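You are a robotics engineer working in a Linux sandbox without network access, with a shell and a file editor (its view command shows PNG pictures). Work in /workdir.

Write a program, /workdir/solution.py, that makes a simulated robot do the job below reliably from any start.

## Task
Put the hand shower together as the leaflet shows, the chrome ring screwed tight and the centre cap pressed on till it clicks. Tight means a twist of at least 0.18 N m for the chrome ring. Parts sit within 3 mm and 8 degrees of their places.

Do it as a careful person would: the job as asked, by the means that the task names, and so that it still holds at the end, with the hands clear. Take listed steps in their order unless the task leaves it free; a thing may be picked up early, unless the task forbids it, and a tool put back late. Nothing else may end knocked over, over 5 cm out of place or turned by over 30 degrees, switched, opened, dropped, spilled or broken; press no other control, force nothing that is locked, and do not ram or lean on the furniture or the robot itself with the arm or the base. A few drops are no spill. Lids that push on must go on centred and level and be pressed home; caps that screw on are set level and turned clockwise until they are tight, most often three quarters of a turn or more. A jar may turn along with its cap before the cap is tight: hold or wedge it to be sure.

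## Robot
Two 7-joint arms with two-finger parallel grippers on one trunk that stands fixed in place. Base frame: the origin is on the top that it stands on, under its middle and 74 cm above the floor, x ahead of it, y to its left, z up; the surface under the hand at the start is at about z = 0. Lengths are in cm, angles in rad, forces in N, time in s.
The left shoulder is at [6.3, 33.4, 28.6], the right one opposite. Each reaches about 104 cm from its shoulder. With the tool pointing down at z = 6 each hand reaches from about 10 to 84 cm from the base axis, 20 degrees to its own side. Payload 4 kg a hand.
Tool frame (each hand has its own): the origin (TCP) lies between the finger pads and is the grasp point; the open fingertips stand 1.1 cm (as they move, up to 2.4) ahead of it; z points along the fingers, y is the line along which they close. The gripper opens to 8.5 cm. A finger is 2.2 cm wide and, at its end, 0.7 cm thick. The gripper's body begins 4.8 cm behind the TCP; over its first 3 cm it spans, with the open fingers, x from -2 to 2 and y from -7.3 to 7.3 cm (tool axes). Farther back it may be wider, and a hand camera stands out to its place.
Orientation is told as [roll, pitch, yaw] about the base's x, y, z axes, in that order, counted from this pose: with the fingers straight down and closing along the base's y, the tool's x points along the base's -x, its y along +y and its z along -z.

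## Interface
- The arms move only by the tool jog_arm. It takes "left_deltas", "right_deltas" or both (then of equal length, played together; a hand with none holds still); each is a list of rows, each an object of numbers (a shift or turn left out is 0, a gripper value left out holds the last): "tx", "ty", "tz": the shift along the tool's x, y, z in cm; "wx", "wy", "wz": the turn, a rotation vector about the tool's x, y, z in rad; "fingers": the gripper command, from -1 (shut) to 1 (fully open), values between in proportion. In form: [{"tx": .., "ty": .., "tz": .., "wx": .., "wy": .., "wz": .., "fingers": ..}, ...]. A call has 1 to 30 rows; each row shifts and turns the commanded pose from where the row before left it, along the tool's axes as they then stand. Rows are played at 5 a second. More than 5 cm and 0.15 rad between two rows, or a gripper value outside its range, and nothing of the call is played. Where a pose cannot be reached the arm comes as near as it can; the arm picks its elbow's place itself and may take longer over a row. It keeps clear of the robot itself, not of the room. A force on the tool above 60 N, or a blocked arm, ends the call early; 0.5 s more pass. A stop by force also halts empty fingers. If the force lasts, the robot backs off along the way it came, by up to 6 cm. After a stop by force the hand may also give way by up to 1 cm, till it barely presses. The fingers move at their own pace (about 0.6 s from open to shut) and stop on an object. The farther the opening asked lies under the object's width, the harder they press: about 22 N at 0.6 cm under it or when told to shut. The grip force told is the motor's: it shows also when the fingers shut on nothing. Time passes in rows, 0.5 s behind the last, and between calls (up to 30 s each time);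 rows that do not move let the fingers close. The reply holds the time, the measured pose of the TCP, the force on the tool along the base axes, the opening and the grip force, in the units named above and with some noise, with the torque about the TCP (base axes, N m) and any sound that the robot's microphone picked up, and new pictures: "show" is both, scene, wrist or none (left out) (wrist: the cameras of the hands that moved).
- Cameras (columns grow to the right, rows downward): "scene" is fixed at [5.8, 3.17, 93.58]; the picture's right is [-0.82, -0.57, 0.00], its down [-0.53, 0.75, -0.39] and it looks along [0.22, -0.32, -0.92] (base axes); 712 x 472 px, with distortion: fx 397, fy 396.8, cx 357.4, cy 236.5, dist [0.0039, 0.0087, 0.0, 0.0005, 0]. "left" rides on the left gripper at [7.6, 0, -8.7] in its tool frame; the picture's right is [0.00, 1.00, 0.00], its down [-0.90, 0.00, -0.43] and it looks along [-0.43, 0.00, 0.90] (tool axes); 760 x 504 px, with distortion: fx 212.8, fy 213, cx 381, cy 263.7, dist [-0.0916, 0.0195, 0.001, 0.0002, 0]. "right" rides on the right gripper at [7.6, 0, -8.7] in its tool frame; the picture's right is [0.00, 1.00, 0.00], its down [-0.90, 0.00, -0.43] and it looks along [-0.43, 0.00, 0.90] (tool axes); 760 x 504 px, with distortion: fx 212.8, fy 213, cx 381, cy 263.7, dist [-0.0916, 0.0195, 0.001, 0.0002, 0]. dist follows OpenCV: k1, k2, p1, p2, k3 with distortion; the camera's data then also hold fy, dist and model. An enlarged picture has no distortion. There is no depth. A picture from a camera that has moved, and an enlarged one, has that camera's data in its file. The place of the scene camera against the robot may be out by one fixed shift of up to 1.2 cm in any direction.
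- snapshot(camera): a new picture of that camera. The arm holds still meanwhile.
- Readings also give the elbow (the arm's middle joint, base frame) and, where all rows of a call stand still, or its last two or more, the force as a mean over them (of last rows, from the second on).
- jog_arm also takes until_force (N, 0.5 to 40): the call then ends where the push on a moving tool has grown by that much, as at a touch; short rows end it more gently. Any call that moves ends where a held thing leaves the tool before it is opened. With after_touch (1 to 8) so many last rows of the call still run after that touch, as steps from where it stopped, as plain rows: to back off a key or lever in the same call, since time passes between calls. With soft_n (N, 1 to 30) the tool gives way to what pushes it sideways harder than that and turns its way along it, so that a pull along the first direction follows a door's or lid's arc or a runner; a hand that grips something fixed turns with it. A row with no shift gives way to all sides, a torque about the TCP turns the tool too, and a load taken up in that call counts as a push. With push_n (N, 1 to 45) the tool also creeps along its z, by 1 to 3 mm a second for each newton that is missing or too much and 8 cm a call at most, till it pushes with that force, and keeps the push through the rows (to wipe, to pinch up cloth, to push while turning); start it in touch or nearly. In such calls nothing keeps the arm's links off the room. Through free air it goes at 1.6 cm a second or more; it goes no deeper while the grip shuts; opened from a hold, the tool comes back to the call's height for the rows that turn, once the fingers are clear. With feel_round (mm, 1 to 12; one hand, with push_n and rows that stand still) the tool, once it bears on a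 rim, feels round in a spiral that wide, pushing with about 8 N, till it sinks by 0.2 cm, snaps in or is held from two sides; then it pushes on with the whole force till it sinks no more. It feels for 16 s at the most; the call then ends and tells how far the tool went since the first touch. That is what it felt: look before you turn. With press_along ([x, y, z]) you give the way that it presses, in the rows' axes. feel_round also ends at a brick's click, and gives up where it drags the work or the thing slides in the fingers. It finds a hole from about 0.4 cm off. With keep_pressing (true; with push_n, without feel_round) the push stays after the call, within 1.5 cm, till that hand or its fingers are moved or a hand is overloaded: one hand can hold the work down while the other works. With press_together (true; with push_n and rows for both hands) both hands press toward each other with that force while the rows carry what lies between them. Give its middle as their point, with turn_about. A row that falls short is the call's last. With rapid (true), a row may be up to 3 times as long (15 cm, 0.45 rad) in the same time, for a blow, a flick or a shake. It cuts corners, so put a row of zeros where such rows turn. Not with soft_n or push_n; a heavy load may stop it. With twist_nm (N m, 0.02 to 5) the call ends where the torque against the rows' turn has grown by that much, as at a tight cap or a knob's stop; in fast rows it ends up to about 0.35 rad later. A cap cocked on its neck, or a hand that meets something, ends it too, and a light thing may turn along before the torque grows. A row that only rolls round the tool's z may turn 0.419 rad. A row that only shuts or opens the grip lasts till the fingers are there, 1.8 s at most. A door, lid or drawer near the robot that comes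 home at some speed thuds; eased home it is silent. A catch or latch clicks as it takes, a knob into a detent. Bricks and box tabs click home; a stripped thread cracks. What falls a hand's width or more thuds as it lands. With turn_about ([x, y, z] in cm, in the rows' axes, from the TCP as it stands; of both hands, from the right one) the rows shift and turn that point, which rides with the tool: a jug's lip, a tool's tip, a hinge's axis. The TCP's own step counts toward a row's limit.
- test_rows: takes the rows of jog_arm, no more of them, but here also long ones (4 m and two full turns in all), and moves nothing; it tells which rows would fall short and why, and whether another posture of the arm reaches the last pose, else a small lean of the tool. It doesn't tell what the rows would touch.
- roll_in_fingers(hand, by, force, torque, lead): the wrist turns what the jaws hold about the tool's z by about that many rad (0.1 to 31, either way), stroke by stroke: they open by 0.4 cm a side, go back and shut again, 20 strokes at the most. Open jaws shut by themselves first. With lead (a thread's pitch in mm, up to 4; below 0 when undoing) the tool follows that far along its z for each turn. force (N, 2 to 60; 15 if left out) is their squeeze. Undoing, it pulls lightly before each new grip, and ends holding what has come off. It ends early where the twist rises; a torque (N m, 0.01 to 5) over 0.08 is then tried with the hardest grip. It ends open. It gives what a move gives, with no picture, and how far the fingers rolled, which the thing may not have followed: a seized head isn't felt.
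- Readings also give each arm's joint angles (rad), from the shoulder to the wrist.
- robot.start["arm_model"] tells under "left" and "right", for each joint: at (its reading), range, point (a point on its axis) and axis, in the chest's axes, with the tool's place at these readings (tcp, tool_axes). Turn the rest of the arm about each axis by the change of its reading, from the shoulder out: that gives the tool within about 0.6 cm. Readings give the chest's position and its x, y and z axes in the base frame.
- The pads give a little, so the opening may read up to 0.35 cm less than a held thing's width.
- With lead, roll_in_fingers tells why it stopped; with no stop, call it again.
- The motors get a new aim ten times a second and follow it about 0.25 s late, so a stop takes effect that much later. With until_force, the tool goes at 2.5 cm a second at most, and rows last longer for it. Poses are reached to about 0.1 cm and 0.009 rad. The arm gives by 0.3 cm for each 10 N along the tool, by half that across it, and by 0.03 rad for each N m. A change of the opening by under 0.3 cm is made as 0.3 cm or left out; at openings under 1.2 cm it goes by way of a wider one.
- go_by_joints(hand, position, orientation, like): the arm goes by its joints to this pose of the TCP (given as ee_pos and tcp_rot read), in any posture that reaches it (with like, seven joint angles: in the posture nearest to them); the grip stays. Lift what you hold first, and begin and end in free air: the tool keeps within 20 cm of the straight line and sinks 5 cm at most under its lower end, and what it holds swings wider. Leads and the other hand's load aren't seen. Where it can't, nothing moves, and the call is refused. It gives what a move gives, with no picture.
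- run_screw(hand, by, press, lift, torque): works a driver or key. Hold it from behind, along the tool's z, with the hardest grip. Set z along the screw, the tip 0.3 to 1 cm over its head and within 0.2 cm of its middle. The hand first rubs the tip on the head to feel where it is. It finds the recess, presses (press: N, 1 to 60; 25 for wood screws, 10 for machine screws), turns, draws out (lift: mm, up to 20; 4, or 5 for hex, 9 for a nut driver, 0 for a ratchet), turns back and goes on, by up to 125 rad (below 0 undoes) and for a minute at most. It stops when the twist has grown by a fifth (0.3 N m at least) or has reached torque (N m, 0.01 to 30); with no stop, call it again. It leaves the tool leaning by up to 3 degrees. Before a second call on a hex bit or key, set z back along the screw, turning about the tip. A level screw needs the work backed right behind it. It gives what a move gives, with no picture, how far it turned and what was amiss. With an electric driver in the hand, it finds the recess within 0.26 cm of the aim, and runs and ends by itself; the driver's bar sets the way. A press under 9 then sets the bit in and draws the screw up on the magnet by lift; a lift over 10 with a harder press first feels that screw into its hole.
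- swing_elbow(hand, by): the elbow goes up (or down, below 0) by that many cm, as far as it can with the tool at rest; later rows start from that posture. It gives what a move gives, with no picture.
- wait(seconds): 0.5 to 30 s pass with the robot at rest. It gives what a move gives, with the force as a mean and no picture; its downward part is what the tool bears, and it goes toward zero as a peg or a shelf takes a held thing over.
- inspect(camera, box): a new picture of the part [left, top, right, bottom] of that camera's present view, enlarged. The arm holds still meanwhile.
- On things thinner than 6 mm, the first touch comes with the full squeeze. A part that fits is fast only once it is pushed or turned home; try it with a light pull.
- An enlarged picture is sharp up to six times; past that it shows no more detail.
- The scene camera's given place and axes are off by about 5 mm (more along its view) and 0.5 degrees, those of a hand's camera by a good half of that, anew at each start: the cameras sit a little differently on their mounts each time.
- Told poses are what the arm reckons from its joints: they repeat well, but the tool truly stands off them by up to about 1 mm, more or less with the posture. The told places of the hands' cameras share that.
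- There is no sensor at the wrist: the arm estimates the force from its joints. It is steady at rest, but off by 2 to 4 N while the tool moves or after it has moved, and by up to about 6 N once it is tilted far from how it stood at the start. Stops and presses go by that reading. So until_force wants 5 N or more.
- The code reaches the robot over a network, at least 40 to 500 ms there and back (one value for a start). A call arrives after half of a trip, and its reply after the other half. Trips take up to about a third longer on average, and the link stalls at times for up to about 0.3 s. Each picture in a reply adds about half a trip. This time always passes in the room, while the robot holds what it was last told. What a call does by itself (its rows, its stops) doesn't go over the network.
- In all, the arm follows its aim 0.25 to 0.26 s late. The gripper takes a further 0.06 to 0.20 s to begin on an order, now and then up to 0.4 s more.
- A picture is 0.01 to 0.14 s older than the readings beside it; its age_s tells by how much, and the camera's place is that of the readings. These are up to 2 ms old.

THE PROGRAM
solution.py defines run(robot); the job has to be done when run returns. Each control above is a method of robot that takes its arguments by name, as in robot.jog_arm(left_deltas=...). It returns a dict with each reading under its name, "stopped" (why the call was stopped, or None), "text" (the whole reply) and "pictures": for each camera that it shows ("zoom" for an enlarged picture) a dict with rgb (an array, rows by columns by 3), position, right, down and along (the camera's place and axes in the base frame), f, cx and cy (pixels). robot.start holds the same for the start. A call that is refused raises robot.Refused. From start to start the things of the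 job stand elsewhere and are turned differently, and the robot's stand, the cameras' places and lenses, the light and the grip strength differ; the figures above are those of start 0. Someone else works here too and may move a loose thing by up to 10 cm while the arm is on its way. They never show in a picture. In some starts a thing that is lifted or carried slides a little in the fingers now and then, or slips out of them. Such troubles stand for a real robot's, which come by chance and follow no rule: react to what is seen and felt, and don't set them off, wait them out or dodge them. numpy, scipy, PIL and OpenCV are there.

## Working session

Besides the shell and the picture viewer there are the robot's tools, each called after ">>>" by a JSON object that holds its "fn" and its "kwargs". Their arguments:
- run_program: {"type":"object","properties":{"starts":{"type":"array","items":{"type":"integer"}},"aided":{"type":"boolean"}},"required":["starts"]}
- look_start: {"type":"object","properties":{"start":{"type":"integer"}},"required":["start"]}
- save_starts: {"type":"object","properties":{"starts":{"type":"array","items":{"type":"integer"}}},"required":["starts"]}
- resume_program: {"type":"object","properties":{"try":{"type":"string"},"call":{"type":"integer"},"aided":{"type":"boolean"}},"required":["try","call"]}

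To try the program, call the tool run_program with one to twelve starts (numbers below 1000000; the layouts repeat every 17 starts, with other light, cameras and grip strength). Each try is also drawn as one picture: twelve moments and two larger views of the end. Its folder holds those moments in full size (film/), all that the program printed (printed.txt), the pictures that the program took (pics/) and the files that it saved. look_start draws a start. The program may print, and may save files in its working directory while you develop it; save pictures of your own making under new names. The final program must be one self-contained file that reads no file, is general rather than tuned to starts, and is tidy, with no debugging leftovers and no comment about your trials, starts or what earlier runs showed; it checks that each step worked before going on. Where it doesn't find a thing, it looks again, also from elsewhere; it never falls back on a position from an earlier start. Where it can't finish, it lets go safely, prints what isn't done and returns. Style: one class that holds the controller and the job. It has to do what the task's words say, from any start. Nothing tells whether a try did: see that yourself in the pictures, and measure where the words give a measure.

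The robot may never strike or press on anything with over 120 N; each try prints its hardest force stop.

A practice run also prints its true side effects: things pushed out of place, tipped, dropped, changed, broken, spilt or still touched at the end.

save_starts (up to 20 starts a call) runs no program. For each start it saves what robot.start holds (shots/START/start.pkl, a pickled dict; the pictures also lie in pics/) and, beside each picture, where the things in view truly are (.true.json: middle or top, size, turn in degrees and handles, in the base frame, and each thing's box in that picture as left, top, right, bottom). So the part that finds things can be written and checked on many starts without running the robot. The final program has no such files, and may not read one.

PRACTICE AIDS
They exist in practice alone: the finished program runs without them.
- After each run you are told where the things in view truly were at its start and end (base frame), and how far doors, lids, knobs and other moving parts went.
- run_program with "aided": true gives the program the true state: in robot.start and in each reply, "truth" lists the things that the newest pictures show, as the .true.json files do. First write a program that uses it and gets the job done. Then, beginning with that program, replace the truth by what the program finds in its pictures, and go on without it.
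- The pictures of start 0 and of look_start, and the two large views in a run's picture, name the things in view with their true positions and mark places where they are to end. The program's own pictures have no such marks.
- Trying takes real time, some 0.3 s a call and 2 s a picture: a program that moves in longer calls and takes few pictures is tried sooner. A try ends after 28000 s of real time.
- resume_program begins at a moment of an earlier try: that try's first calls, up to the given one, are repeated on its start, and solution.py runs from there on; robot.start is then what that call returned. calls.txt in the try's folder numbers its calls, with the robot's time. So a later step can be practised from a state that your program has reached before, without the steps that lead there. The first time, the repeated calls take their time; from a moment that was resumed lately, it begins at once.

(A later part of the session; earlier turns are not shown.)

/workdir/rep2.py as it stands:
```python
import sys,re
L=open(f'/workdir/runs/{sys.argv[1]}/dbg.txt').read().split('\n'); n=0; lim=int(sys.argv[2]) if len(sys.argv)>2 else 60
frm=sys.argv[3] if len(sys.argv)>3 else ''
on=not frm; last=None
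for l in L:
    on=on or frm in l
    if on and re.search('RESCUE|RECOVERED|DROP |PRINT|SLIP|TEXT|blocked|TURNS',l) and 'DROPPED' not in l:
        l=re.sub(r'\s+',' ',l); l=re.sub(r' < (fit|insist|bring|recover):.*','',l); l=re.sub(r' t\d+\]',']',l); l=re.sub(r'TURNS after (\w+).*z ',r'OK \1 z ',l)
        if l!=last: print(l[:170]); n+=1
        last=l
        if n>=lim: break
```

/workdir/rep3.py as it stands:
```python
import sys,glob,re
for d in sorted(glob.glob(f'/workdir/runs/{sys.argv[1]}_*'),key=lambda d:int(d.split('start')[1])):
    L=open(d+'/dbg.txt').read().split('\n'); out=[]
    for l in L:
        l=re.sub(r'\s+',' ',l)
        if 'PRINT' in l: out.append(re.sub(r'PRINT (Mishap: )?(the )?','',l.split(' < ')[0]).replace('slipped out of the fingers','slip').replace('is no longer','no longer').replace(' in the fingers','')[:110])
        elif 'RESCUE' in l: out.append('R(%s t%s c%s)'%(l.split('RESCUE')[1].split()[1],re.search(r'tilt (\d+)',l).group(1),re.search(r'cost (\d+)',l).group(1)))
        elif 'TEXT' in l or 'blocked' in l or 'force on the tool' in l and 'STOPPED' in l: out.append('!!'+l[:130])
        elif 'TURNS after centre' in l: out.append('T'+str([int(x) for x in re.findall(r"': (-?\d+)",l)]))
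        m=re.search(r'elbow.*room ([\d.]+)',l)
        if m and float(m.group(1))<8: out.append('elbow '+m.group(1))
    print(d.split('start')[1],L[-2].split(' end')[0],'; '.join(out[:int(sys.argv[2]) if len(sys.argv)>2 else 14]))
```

```bash
cd /workdir; ls runs | tail -20; python rep3.py 048; python rep2.py 048_start132
```

```text
046_start116
046_start117
046_start118
046_start119
046_start120
046_start121
046_start122
046_start63
048_start117
048_start123
048_start124
048_start125
048_start126
048_start127
048_start128
048_start129
048_start130
048_start131
048_start132
048_start83
83 [490 t924] seal ring slip. check_load:1167; spray chamber no longer under the fingers. take:1141; T[-2, 1, -1, -1]
117 [474 t623] T[-4, -4, -3, 0]
123 [516 t746] diverter disc has shifted. measure_load:1274; diverter disc slip. check_load:1167; chrome ring no longer where it was seen. sight:1116; T[4, 13, 6, 6]
124 [433 t664] T[-1, 3, 0, 0]
125 [500 t747] pictures of the left camera do not agree. calibrate:963; spray chamber has shifted. measure_load:1274; T[-1, 1, 2, 2]
126 [529 t829] pictures of the right camera do not agree. calibrate:963; spray chamber slip. check_load:1167; chrome ring slip. check_load:1167; T[0, 3, -5, 4]
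127 [440 t726] T[0, -5, -6, -10]
128 [405 t576] T[-2, 1, -2, -1]
129 [452 t684] pulse wheel slip. check_load:1167; nozzle plate no longer where it was seen. sight:1116; T[0, -2, 1, 1]
130 [431 t640] T[-2, 1, -2, -2]
131 [413 t561] T[-1, -2, -3, -2]
132 [923 t1508] pictures of the left camera do not agree. calibrate:963; fingers missed the seal ring. grasp:1123; seal ring has shifted. measure_load:1274; nozzle plate is not on its seat. fit:1422; R(plate t1 c11); nozzle plate is not on its seat. fit:1422; R(plate t1 c11); nozzle plate is not on its seat. fit:1422; R(plate t0 c12); nozzle plate is not on its seat. fit:1422; R(plate t0 c11); nozzle plate no longer where it was seen. sight:1116; nozzle plate is not on its seat. fit:1422; R(plate t0 c11)
PRINT Mishap: the pictures of the left camera do not agree. calibrate:963
PRINT Mishap: the fingers missed the seal ring. grasp:1123 < take:1146 < pick_up:1152
[181] RECOVERED seal ring [ 79.39 -11.73 1.3 0. ] true [79.3, -11.7, 1.3] tilt 0 foot 1.1
PRINT Mishap: the seal ring has shifted in the fingers. measure_load:1274 < put_on:1285
[236] RECOVERED seal ring [43.43 -8.04 0.2 0. ] true [43.4, -8.0, 0.2] tilt 0 foot 0.0
[264] OK seal z 2.2 tilt 0
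[293] OK inlet z 3.1 tilt 0
[322] OK diverter z 3.5 tilt 0
[368] OK pulse z 4.5 tilt 0
[399] OK spray z 4.7 tilt 0
PRINT Mishap: the nozzle plate is not on its seat. fit:1422
[447] RESCUE nozzle plate [36.78 17.94 5.59] tilt 1 true [36.8, 17.9, 5.6] tilt 0 foot 5.3 cost 11 right [7.4 1.99 0.15] w 4.7 end 0.16 [40. -4.]
[474] RECOVERED nozzle plate [40.19 -3.87 0.45 -1.43] true [40.2, -3.9, 0.3] tilt 0 foot 0.0
PRINT Mishap: the nozzle plate is not on its seat. fit:1422
[517] RESCUE nozzle plate [36.9 17.95 5.56] tilt 1 true [36.8, 17.9, 5.6] tilt 0 foot 5.3 cost 11 right [7.24 0.39 0. ] w 4.7 end -0.02 [40. -4.]
[541] RECOVERED nozzle plate [39.88 -4. 0.45 1.2 ] true [39.8, -4.0, 0.3] tilt 0 foot 0.0
PRINT Mishap: the nozzle plate is not on its seat. fit:1422
[584] RESCUE nozzle plate [36.98 18.03 5.57] tilt 0 true [36.9, 18.0, 5.6] tilt 0 foot 5.3 cost 12 right [7.24 1.1 0. ] w 4.7 end 0.00 [40. -4.]
[608] RECOVERED nozzle plate [40.05 -4. 0.45 0.49] true [40.0, -4.0, 0.3] tilt 0 foot 0.0
PRINT Mishap: the nozzle plate is not on its seat. fit:1422
[654] RESCUE nozzle plate [37.02 18.01 5.6 ] tilt 0 true [37.0, 18.0, 5.6] tilt 0 foot 5.3 cost 11 right [7.42 2.82 0.15] w 4.7 end 0.14 [48. -8.]
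[678] RECOVERED nozzle plate [48.07 -8. 0.45 0.77] true [48.0, -8.0, 0.3] tilt 0 foot 0.0
PRINT Mishap: the nozzle plate is no longer where it was seen. sight:1116 < take:1135 < pick_up:1152
[699] RECOVERED nozzle plate [48.08 -8. 0.45 -1.15] true [48.0, -8.0, 0.3] tilt 0 foot 0.0
PRINT Mishap: the nozzle plate is not on its seat. fit:1422
[743] RESCUE nozzle plate [37.2 17.73 5.59] tilt 0 true [37.2, 17.7, 5.6] tilt 0 foot 5.3 cost 11 right [7.4 2.39 0.15] w 4.7 end 0.15 [40. -4.]
[769] RECOVERED nozzle plate [39.97 -3.92 0.45 -0.61] true [40.0, -3.9, 0.3] tilt 0 foot 0.0
PRINT Mishap: the nozzle plate is no longer where it was seen. sight:1116 < take:1135 < pick_up:1152
[792] RECOVERED nozzle plate [40.01 -3.9 0.45 1.29] true [40.0, -3.9, 0.3] tilt 0 foot 0.0
PRINT Mishap: the nozzle plate is not on its seat. fit:1422
[843] RESCUE nozzle plate [37.19 17.78 5.55] tilt 1 true [37.2, 17.8, 5.6] tilt 0 foot 5.3 cost 12 left [ 7.22 -0.57 0. ] w 4.7 end 0.02 [40. -4.]
[868] RECOVERED nozzle plate [40.12 -4.05 0.45 -1.31] true [40.1, -4.1, 0.3] tilt 0 foot 0.0
PRINT Mishap: the nozzle plate is no longer where it was seen. sight:1116 < take:1135 < pick_up:1152
[891] RECOVERED nozzle plate [40.13 -4.04 0.45 0.63] true [40.1, -4.1, 0.3] tilt 0 foot 0.0
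PRINT Mishap: the nozzle plate is not on its seat. fit:1422
PRINT Giving up: too many mishaps in one step. Not done: nozzle plate, chrome ring, centre cap. insist:1452 < run:1461
```

```bash
cd /workdir; sed -n 1,420p main.py
```

```text
"""Puts a hand shower together with two arms.

Lengths are in cm and angles in rad, in the base frame.
A hand's pose is [x, y, z, heading, lean]: heading points from the TCP to the hand's camera as
seen from above, and lean tips the fingers from straight down toward that heading.
A part's place is [x, y, z, turn]: the middle of its top face, and the direction of its marks.
The handle's place is that of its neck, with the turn pointing to the side hole, away from the shaft.
A grip is [x, y, z, heading, lean]: the part's place in the tool's frame, the heading counted from
the part's turn, and the lean at which the part hangs level.
"""
from contextlib import suppress
from types import SimpleNamespace

import cv2
import numpy as np
from scipy.optimize import least_squares
from scipy.spatial.transform import Rotation

HANDLE, SEAL, STRAINER, DISC, WHEEL = 'handle', 'seal ring', 'inlet strainer', 'diverter disc', 'pulse wheel'
CHAMBER, PLATE, RING, CAP = 'spray chamber', 'nozzle plate', 'chrome ring', 'centre cap'
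STEPS = (SEAL, STRAINER, DISC, WHEEL, CHAMBER, PLATE, RING, CAP)
SEARCH_ORDER = (DISC, CHAMBER, PLATE, HANDLE, RING, SEAL, WHEEL, STRAINER, CAP)


def describe(name, radius, height, colour, rims, **details):
    """A part. Its top shows `colour`, and round edges at `rims` (radius, depth under the top), which
    spread by `bulge` when seen at a slant. `marks` are circles of spots (distance, count, size),
    `vanes` distances at which its edges run outward, `tint` the colour that fills its outline, and
    `hollow` the radius of an edge that shows only when it lies upside down. When it lies askew,
    a fit of `sure` tells it from other things.
    The fingers take it `width` apart and reach down to `bite` over its bottom. Going on, its
    bottom meets the head at the height `entry`, and it is let go of at `seat`."""
    part = SimpleNamespace(name=name, radius=radius, height=height, colour=colour, rims=rims, bulge=0.0, marks=(),
                           vanes=(), tint=colour, hollow=None, grooves=(), sure=0.85, width=2 * radius, bite=0.1,
                           entry=POST_TOP, seat=0.0)
    vars(part).update(details)
    part.period = 2 * np.pi / np.gcd.reduce([count for _, count, _ in part.marks] or [24])
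    return part


def on_top(part, height):
    """How the head looks with that part uppermost; its middle may be hidden."""
    return describe(HANDLE, part.radius, height, part.colour, [rim for rim in part.rims if rim[0] > 2])


POST_TOP, HOLE_OFFSET, RACK_TOP, SEAL_TOP, SEAL_DROP, THREAD_SINK = 6.7, 1.35, 1.1, 2.4, 1.1, 0.45
NOZZLES = ((1.15, 10, 0.1), (1.75, 16, 0.1))
HOLE = describe('side hole', 0.55, 0.0, None, [(0.55, 0)])
PARTS = {part.name: part for part in (
    describe(HANDLE, 2.5, 3.0, 'white', [(2.5, 0)], width=2.4, bite=0.4),
    describe(SEAL, 2.88, 0.2, None, [(2.89, 0), (2.54, 0)], bulge=0.12, tint='black', sure=0.72,
             width=0.52, bite=0.0, entry=3.0, seat=2.0),
    describe(STRAINER, 0.5, 1.65, 'red', [(0.363, 0), (0.5, 0.1)], bite=0.85, entry=3.0, seat=2.32),
    describe(DISC, 2.385, 1.0, 'blue', [(2.385, 0), (0.33, 0)], marks=((HOLE_OFFSET, 1, 0.7),), sure=1.0, seat=3.0),
    describe(WHEEL, 1.5, 0.9, None, [(0.62, 0), (0.385, 0)], marks=((1.2, 8, 0.08),), vanes=(0.95, 1.25),
             tint='orange', sure=0.36, width=2.85, seat=4.0),
    describe(CHAMBER, 2.385, 1.3, 'green', [(2.385, 0), (0.4, 0)], marks=NOZZLES, hollow=1.85, sure=0.72, seat=4.0),
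    describe(PLATE, 2.39, 0.45, 'white', [(2.39, 0), (0.4, 0)], marks=NOZZLES, width=4.7, bite=0.03, seat=5.3),
    describe(RING, 2.88, 3.7, None, [(2.15, 0), (2.06, 0.09), (2.86, 0)], tint='grey', hollow=2.5, sure=0.6,
             bite=1.5, entry=5.8, seat=2.85),
    describe(CAP, 0.79, 1.2, 'dark', [(0.68, 0), (0.79, 0.11), (0.79, 1.2)], tint='black', hollow=0.35,
             grooves=(0.32,), sure=0.65, bite=0.4, seat=6.0))}
REVERSIBLE = (SEAL, STRAINER, DISC, WHEEL)
LEAFLET_HALF_WIDTH, LEAFLET_HEIGHT, LEAFLET_DEPTH, LEAFLET_SLOPE = 21.0, 26.5, 19.3, np.radians(60)
SURVEY_SPOTS = ((46, 0), (20, 0), (75, 0), (28, -44), (28, 40), (58, -34), (58, 34))

OTHER = {'left': 'right', 'right': 'left'}
SIDE = {'left': 1, 'right': -1}
UPPER_ARM, FOREARM, WRIST_TO_TCP, OPEN = 42.1, 31.4, 30.9, 8.5
WRIST, ELBOW = -8, -4  # their indices among the balls that cover an arm
POSE_SCALE = np.array([1, 1, 1, 4, 20])  # makes the difference of two poses a length
CLEAR_VIEW = (162, 0, 598, 289)  # the part of a hand camera's picture that the fingers leave free
HOVER, CARRY, FINGER_PLAY, TIGHT_NM, ATTEMPTS = 7.0, 2.5, 1.6, 0.45, 10


def unit(angle):
    return np.stack([np.cos(angle), np.sin(angle), np.zeros(np.shape(angle))], -1)


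def wrap(angle, period=2 * np.pi):
    return (angle + period / 2) % period - period / 2


def bearing(vector):
    return np.arctan2(vector[..., 1], vector[..., 0])


def length(vector):
    return np.linalg.norm(vector, axis=-1)


def normalised(vector):
    return vector / length(vector)[..., None]


def grid(*axes):
    return np.stack(np.meshgrid(*axes, indexing='ij'), -1).reshape(-1, len(axes)).astype(float)


def raised(poses, by):
    return poses + np.array([0, 0, by, 0, 0])


def tool_axes(poses):
    """The tool's x, y and z as columns."""
    ahead, up = unit(poses[..., 3]), np.array([0, 0, 1.0])
    cos, sin = np.cos(poses[..., 4:5]), np.sin(poses[..., 4:5])
    return np.stack([ahead * cos + up * sin, np.cross(ahead, up), ahead * sin - up * cos], -1)


def holding(places, grips):
    """The poses of a hand that has a part at these places in these grips."""
    poses = grips + places[..., 3:] * np.array([0, 0, 0, 1, 0])
    poses[..., :3] = places[..., :3] - (tool_axes(poses) @ grips[..., :3, None])[..., 0]
    return poses


def fingertip(opening):
    """How far the fingertips stand ahead of the TCP."""
    return np.sqrt(5.715 ** 2 - (opening / 2 - 0.49) ** 2) - 3.23


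def extent(part, slope):
    """How far a part reaches from its centre in a direction that has this share along its axis."""
    slope = np.minimum(abs(slope), 1)
    return part.radius * np.sqrt(1 - slope ** 2) + part.height / 2 * slope


def risk(clearance):
    return 10 * np.exp(-1.5 * np.maximum(clearance, -2)) + 200 * np.maximum(-2 - clearance, 0)


class ShowerAssembly:
    def __init__(self, robot):
        self.robot = robot
        self.state = dict(robot.start)
        self.random = np.random.default_rng(0)
        self.shoulder, self.aim, self.commanded, self.mount = {}, {}, {}, {}
        self.camera_error = {}
        self.held = dict.fromkeys(SIDE)
        self.stuck = {hand: [] for hand in SIDE}
        self.trail = np.array(SURVEY_SPOTS[0])
        self.place = {}
        self.top = PARTS[HANDLE]
        self.done = []
        self.clicked = False
        self.leaflet = self.wall = None
        self.rack = []
        for hand, side in SIDE.items():
            joints = robot.start['arm_model'][hand]['point']
            self.shoulder[hand] = np.array([*joints[0][:2], joints[1][2]]) + robot.start['chest position']
            position, axes = self.commanded[hand] = self.measured(hand)
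            heading = bearing(position - self.shoulder[hand]) - side * self.state[hand + '_joint angles'][6]
            self.aim[hand] = np.array([*position, heading + wrap(bearing(axes[:, 0]) - heading), 0])
            camera = self.view(robot.start['pictures'][hand])
            self.mount[hand] = (camera.position - position) @ axes, axes.T @ camera.axes

    # ------------------------------------------------------------------ moving

    def measured(self, hand):
        axes = Rotation.from_euler('xyz', self.state[hand + '_tcp_rot']).as_matrix() * [-1, 1, -1]
        return np.array(self.state[hand + '_ee_pos'], float), axes

    def jog(self, hand, rows, **options):
        reply = self.robot.jog_arm(**{hand + '_deltas': rows}, **options)
        self.state.update(reply)
        self.clicked |= RING in self.done and 'snap' in str(reply.get('heard'))
        return reply

    def set_fingers(self, hand, opening):
        self.jog(hand, [{'fingers': float(np.clip(2 * opening / OPEN - 1, -1, 1))}])
        return self.state[hand + '_width']

    def resync(self, hand, turned=False):
        """Takes up the measured pose after a call that left the planned one."""
        position, axes = self.measured(hand)
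        self.commanded[hand] = position, axes if turned else self.commanded[hand][1]
        heading = self.aim[hand][3] + turned * wrap(bearing(axes[:, 0]) - self.aim[hand][3])
        self.aim[hand] = np.array([*position, heading, self.aim[hand][4]])

    @staticmethod
    def between(corners, step=4.0, turn=0.13):
        """Poses along straight lines through the corners, with a pause at each corner."""
        poses = []
        for a, b in zip(corners, corners[1:]):
            count = int(np.ceil(max(length((b - a)[:3]) / step, length((b - a)[3:]) / turn)))
            if count:
                poses += [*np.linspace(a, b, count + 1)[1:], b]
        return np.array(poses or corners[-1:])

    def around(self, hand, corners, *steps):
        """The same along curves round the shoulder."""
        corners, centre = np.array(corners), self.shoulder[hand][:2]
        far, azimuth = length(corners[:, :2] - centre), bearing(corners[:, :2] - centre)
        poses = self.between(np.column_stack([far, far.max() * azimuth, corners[:, 2:]]), *steps)
        poses[:, :2] = centre + poses[:, :1] * unit(poses[:, 1] / far.max())[:, :2]
        return poses

    def rows_to(self, hand, pose):
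        """The rows that take the commanded pose on to this one."""
        position, axes = self.commanded[hand]
        self.aim[hand], self.commanded[hand] = pose, (pose[:3], tool_axes(pose))
        turn = Rotation.from_matrix(axes.T @ tool_axes(pose)).as_rotvec()
        count = int(length(turn) / 0.145) + 1
        rows = [dict(zip(('wx', 'wy', 'wz'), map(float, turn / count))) for _ in range(count)]
        rows[0].update(zip(('tx', 'ty', 'tz'), map(float, (pose[:3] - position) @ axes)))
        return rows

    def follow(self, hand, poses, **options):
        """Plays the poses as rows. Returns why the robot stopped early, if it did."""
        for first in range(0, len(poses), 24):
            rows = [row for pose in poses[first:first + 24] for row in self.rows_to(hand, pose)]
            stopped = self.jog(hand, rows, **options)['stopped']
            if stopped:
                self.resync(hand, turned='until_force' not in options)
            self.check_load(hand)
            if stopped:
                return stopped
        return None

    def glide(self, hand, poses):
        """Goes through free air. A hand that gets stuck goes back a little, and later plans shun that spot."""
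        way = np.vstack([self.aim[hand], poses])
        stopped = self.follow(hand, poses)
        position, axes = self.measured(hand)
        miss = length(position - poses[-1, :3])
        twist = Rotation.from_matrix(axes.T @ tool_axes(poses[-1])).magnitude()
        if not stopped and (miss > 0.2 or twist > 0.014):
            self.resync(hand, turned=twist > 0.014)
        if stopped or miss > 1.0 or twist > 0.1:
            self.stuck[hand].append(self.aim[hand])
            reached = length((way - self.aim[hand]) * POSE_SCALE).argmin()
            self.follow(hand, self.between([self.aim[hand], way[max(reached - 3, 0)]]))
            self.resync(hand, turned=True)
            raise RuntimeError(f'the {hand} hand did not get where it was sent ({stopped or "it fell short"})')

    def move(self, hand, *corners):
        self.glide(hand, self.between([self.aim[hand], *corners]))

    def settle(self, hand, pose, within=0.045):
        """Goes to the pose and takes out what the arm's slack leaves over."""
        for _ in range(5):
            self.move(hand, pose)
            miss = pose[:3] - self.measured(hand)[0]
            if length(miss[:2]) < within and abs(miss[2]) < 1.5 * within:
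                return
            self.commanded[hand] = pose[:3] - 0.8 * miss, self.commanded[hand][1]

    def lower(self, hand, to, step=0.15):
        """Goes straight down to that height or to a touch. Returns the height reached."""
        goal = raised(self.aim[hand], to - self.aim[hand][2])
        self.follow(hand, self.between([self.aim[hand], goal], step), until_force=6)
        return self.measured(hand)[0][2]

    def press(self, hand, rows, **options):
        """Plays rows that push on something, then takes the push off."""
        reply = self.jog(hand, rows, **options)
        self.resync(hand, turned=any('wz' in row for row in rows))
        self.check_load(hand)
        return reply

    def back_off(self, hand):
        """Rises from a push, whatever the arm has given under it."""
        self.follow(hand, self.between([self.aim[hand], raised(self.aim[hand], 3)]))
        self.resync(hand)
        self.lift(hand, HOVER - 3)

    def lift(self, hand, by):
        self.move(hand, raised(self.aim[hand], by))

    # ---------------------------------------------------------------- planning

    def unwound(self, hand, poses):
        """The same poses with headings inside the wrist's range."""
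        poses = np.array(poses, float)
        middle = bearing(poses[..., :3] - self.shoulder[hand])
        poses[..., 3] = middle + wrap(poses[..., 3] - middle)
        return poses

    def body(self, hand, poses, opening=None):
        """Balls (centres, radii) that cover the hand, its load and the arm with its elbow up,
        and how far the joints are from their ends, as a length."""
        opening = self.state[hand + '_width'] if opening is None else opening
        half, tip = opening / 2, fingertip(opening)
        finger = [(0.55, half + 0.35, tip - 0.5, 0.55), (-0.55, half + 0.35, tip - 0.5, 0.55),
                  (0, half + 0.6, tip - 2, 1.2), (0, half + 1.3, tip - 4, 1.6), (0, half / 2 + 3.1, -5, 2.1),
                  (0, 4.6, -7.5, 2.2)]
        balls = [(x, side * y, z, r) for x, y, z, r in finger for side in (1, -1)]
        balls += self.held[hand].balls if self.held[hand] else []
        balls += [(0, 0, -8.5, 3.9), (8, 0, -10, 3), (0, 0, -13, 4.6), (5, 0, -19, 4.5), (0, 0, -19, 4.8),
                  (0, 0, -25, 5), (0, 0, -WRIST_TO_TCP, 5.5)]
        balls, axes = np.array(balls), tool_axes(poses)
        centres = poses[:, None, :3] + balls[:, :3] @ axes.transpose(0, 2, 1)

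        shoulder, wrist, along = self.shoulder[hand], centres[:, -1], axes[..., 2]
        span = length(wrist - shoulder)
        out = (wrist - shoulder) / span[:, None]
        across = unit(bearing(out) + np.pi / 2)
        bend = np.arccos(np.clip((UPPER_ARM ** 2 + span ** 2 - FOREARM ** 2) / (2 * UPPER_ARM * span), -1, 1))[:, None]
        elbow = shoulder + UPPER_ARM * (out * np.cos(bend) + np.cross(out, across) * np.sin(bend))
        forearm = (wrist - elbow) / length(wrist - elbow)[:, None]
        hinge = np.cross(forearm, along)
        roll = poses[:, 3] - bearing(out)
        roll += wrap(np.arctan2((axes[..., 0] * hinge).sum(1), -(axes[..., 1] * hinge).sum(1)) - roll)
        slack = np.min([2 * (72.9 - span), span - 24.8, 12 * (2.9 - abs(roll)), 15 * (length(hinge) - 0.2),
                        15 * ((hinge * across).sum(1) + 0.5 * length(hinge)),
                        15 * (2.0 - np.arccos(np.clip((forearm * along).sum(1), -1, 1))),
                        np.maximum(((elbow - shoulder) * unit(bearing(out))).sum(1) - 4, 1.8)], 0)

        links = [wrist + (elbow - wrist) * part for part in (0.25, 0.5, 0.75, 1)]
        links += [elbow + (shoulder - elbow) * part for part in (0.2, 0.4, 0.6)]
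        radii = np.append(balls[:, 3], (5, 5, 5.5, 7, 6, 5.5, 5.5))
        return np.concatenate([centres, np.stack(links, 1)], 1), radii, slack

    def outline(self, name, place=None):
        """Upright cylinders (x, y, radius, top) that cover a part."""
        x, y, z, turn = self.place[name] if place is None else place
        if name != HANDLE:
            return [(x, y, PARTS[name].radius + 0.2, z + 0.2)]
        shaft = [(x - far * np.cos(turn), y - far * np.sin(turn), 1.8, 3.3) for far in np.arange(4, 19, 2)]
        return [(x, y, 3.1, self.top.height + 0.3), (x, y, 0.8, POST_TOP + 0.6), *shaft]

    def obstacles(self, skip=(), mover=None):
        fixed = [(0, 0, 4.8, 10), (-4, 0, 3, 30), (-9, 0, 4, 100)]
        fixed += [(*self.shoulder[hand][:2], 8.5 if hand != mover else 5, self.shoulder[hand][2] + 4) for hand in SIDE]
        fixed += [] if {SEAL, PLATE} & set(skip) else [(x, y, 4.2, RACK_TOP - 0.3) for x, y in self.rack]
        return np.array(fixed + [c for name in self.place if name not in skip for c in self.outline(name)])

    def room_distance(self, points):
        """How far points are from the leaflet and from the wall."""
        foot, away = self.leaflet
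        behind = (points - foot) @ unit(away)
        beside = abs((points - foot) @ unit(away + np.pi / 2)) - LEAFLET_HALF_WIDTH
        over = np.max([points[..., 2] * np.cos(LEAFLET_SLOPE) - behind * np.sin(LEAFLET_SLOPE),
                       points[..., 2] - LEAFLET_HEIGHT, behind - LEAFLET_DEPTH], 0)
        leaflet = np.where((beside > 0) & (over > 0), np.hypot(beside, over), np.maximum(beside, over))
        return np.minimum(leaflet, self.wall[0] - points @ unit(self.wall[1]))

    def clearances(self, hand, poses, opening=None, skip=(), other=None):
        """The room that the arm has at each pose, with a row for each kind of limit. `other` is the other arm's body."""
        centres, radii, slack = self.body(hand, poses, opening)
        sideways = np.sin(poses[:, 4]) * np.sin(poses[:, 3] - bearing(poses[:, :3] - self.shoulder[hand]))
        sizes = np.tile(radii, (len(poses), 1))
        sizes[:, ELBOW] += 18 * abs(sideways)  # a hand that leans sideways swings the elbow out
        cylinders = self.obstacles(skip, hand)
        beside = length(centres[..., None, :2] - cylinders[:, :2]) - cylinders[:, 2]
        over = centres[..., None, 2] - cylinders[:, 3]
        things = np.hypot(np.maximum(beside, 0), np.maximum(over, 0)) + np.minimum(np.maximum(beside, over), 0)
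        table = centres[..., 2] + np.where(radii > 2.95, 0.5, 6)
        rows = [(gaps - sizes).min(1) for gaps in (things.min(2), self.room_distance(centres) - 1, table)]
        rows += [slack, *(length((poses - spot) * POSE_SCALE) - 3 for spot in self.stuck[hand])]
        return np.array(rows + ([] if other is None else [self.apart((centres, radii), other).min(1)]))

    def clearance(self, hand, poses, *arguments, **options):
        return self.clearances(hand, poses, *arguments, **options).min(0)

    @staticmethod
    def apart(one, other):
        """The room between two arms, for each pose of the one and each pose of the other."""
        gaps = [(length(one[0][:, :, None] - centres) - one[1][:, None] - other[1]).min((1, 2)) for centres in other[0]]
        return np.array(gaps).T - 1.0

    def route(self, hand, goal, other=None):
        """The corners of a safe way to the goal, and whether it is free. A load is kept low.
        The best of a few plain ways is taken; if that is tight, it is bent at random till it is not."""
        start, shoulder = self.aim[hand], self.shoulder[hand]
        middle = unit((bearing(start[:3] - shoulder) + bearing(goal[:3] - shoulder)) / 2)
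        ways = [[goal]]
        for height in {start[2], goal[2], start[2] + 3, 13, 20, 33}:
            up, over = raised(start, height - start[2]), raised(goal, height - goal[2])
            if height >= min(start[2], goal[2]):
                vias = [np.array([*(shoulder + far * middle)[:2], *(up + over)[2:] / 2]) for far in (33, 45, 58)]
                ways += [[up, over, goal], [up, 0.3 * up + 0.7 * over, goal]] + [[up, via, over, goal] for via in vias]

        def judged(way):
            poses = self.around(hand, [start, *way], 2.5, 0.2)
            room = self.clearances(hand, poses, other=other)
            cost = risk(room - 1).sum(0) + 0.3 + 0.15 * bool(self.held[hand]) * poses[:, 2]
            margin = (room.min(1) - np.minimum(room[:, [0, -1]].min(1) - 1, 0)).min()
            return SimpleNamespace(way=way, poses=poses, cost=cost.sum(), margin=margin)

        best = min(map(judged, ways), key=lambda choice: choice.cost)
        for _ in range(300):
            if best.margin > 0.5:
                break
            way = best.way if len(best.way) == 6 else best.poses[np.linspace(0, len(best.poses) - 1, 7).astype(int)[1:]]
            change, first = np.zeros((6, 5)), self.random.integers(4)
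            change[first:first + 2] = self.random.normal(size=(2, 5)) * [3, 3, 3, 0.5, 0]
            change[:, 2] = np.maximum(change[:, 2], min(start[2], goal[2]) - np.array(way)[:, 2])
            best = min(best, judged(way + change), key=lambda choice: choice.cost)
        return best.way, best.margin > -0.5

    def travel(self, hand, goal, then=()):
        """Takes the hand to the goal. The other arm, unless it holds something down, steps out of that way and
        off the poses `then`."""
        other = OTHER[hand]
        if not self.held[other] or self.held[other].name not in self.place:
            self.mind_elbow(other, self.aim[other][None])
            poses = self.around(hand, [self.aim[hand], *self.route(hand, goal)[0], *then], 7, 0.6)
            needed = self.body(hand, poses)
            if self.apart(needed, self.body(other, self.aim[other][None])).min() < 2:
                for pose in self.parking(other, needed):
                    if self.cross(other, pose):
                        break
        if not self.cross(hand, goal):
            raise RuntimeError(f'no free way for the {hand} hand')

    def cross(self, hand, goal):
        """Goes to the goal if there is a free way past the other arm, and tells whether there is."""
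        way, free = self.route(hand, goal, self.body(OTHER[hand], self.aim[OTHER[hand]][None]))
        poses = self.around(hand, [self.aim[hand], *way], 3.0 if self.held[hand] else 4.0)
        while free:
            count = self.mind_elbow(hand, poses)
            if not len(poses):
                break
            self.glide(hand, poses[:count])
            poses = poses[count:]
        return free

    def mind_elbow(self, hand, poses):
```

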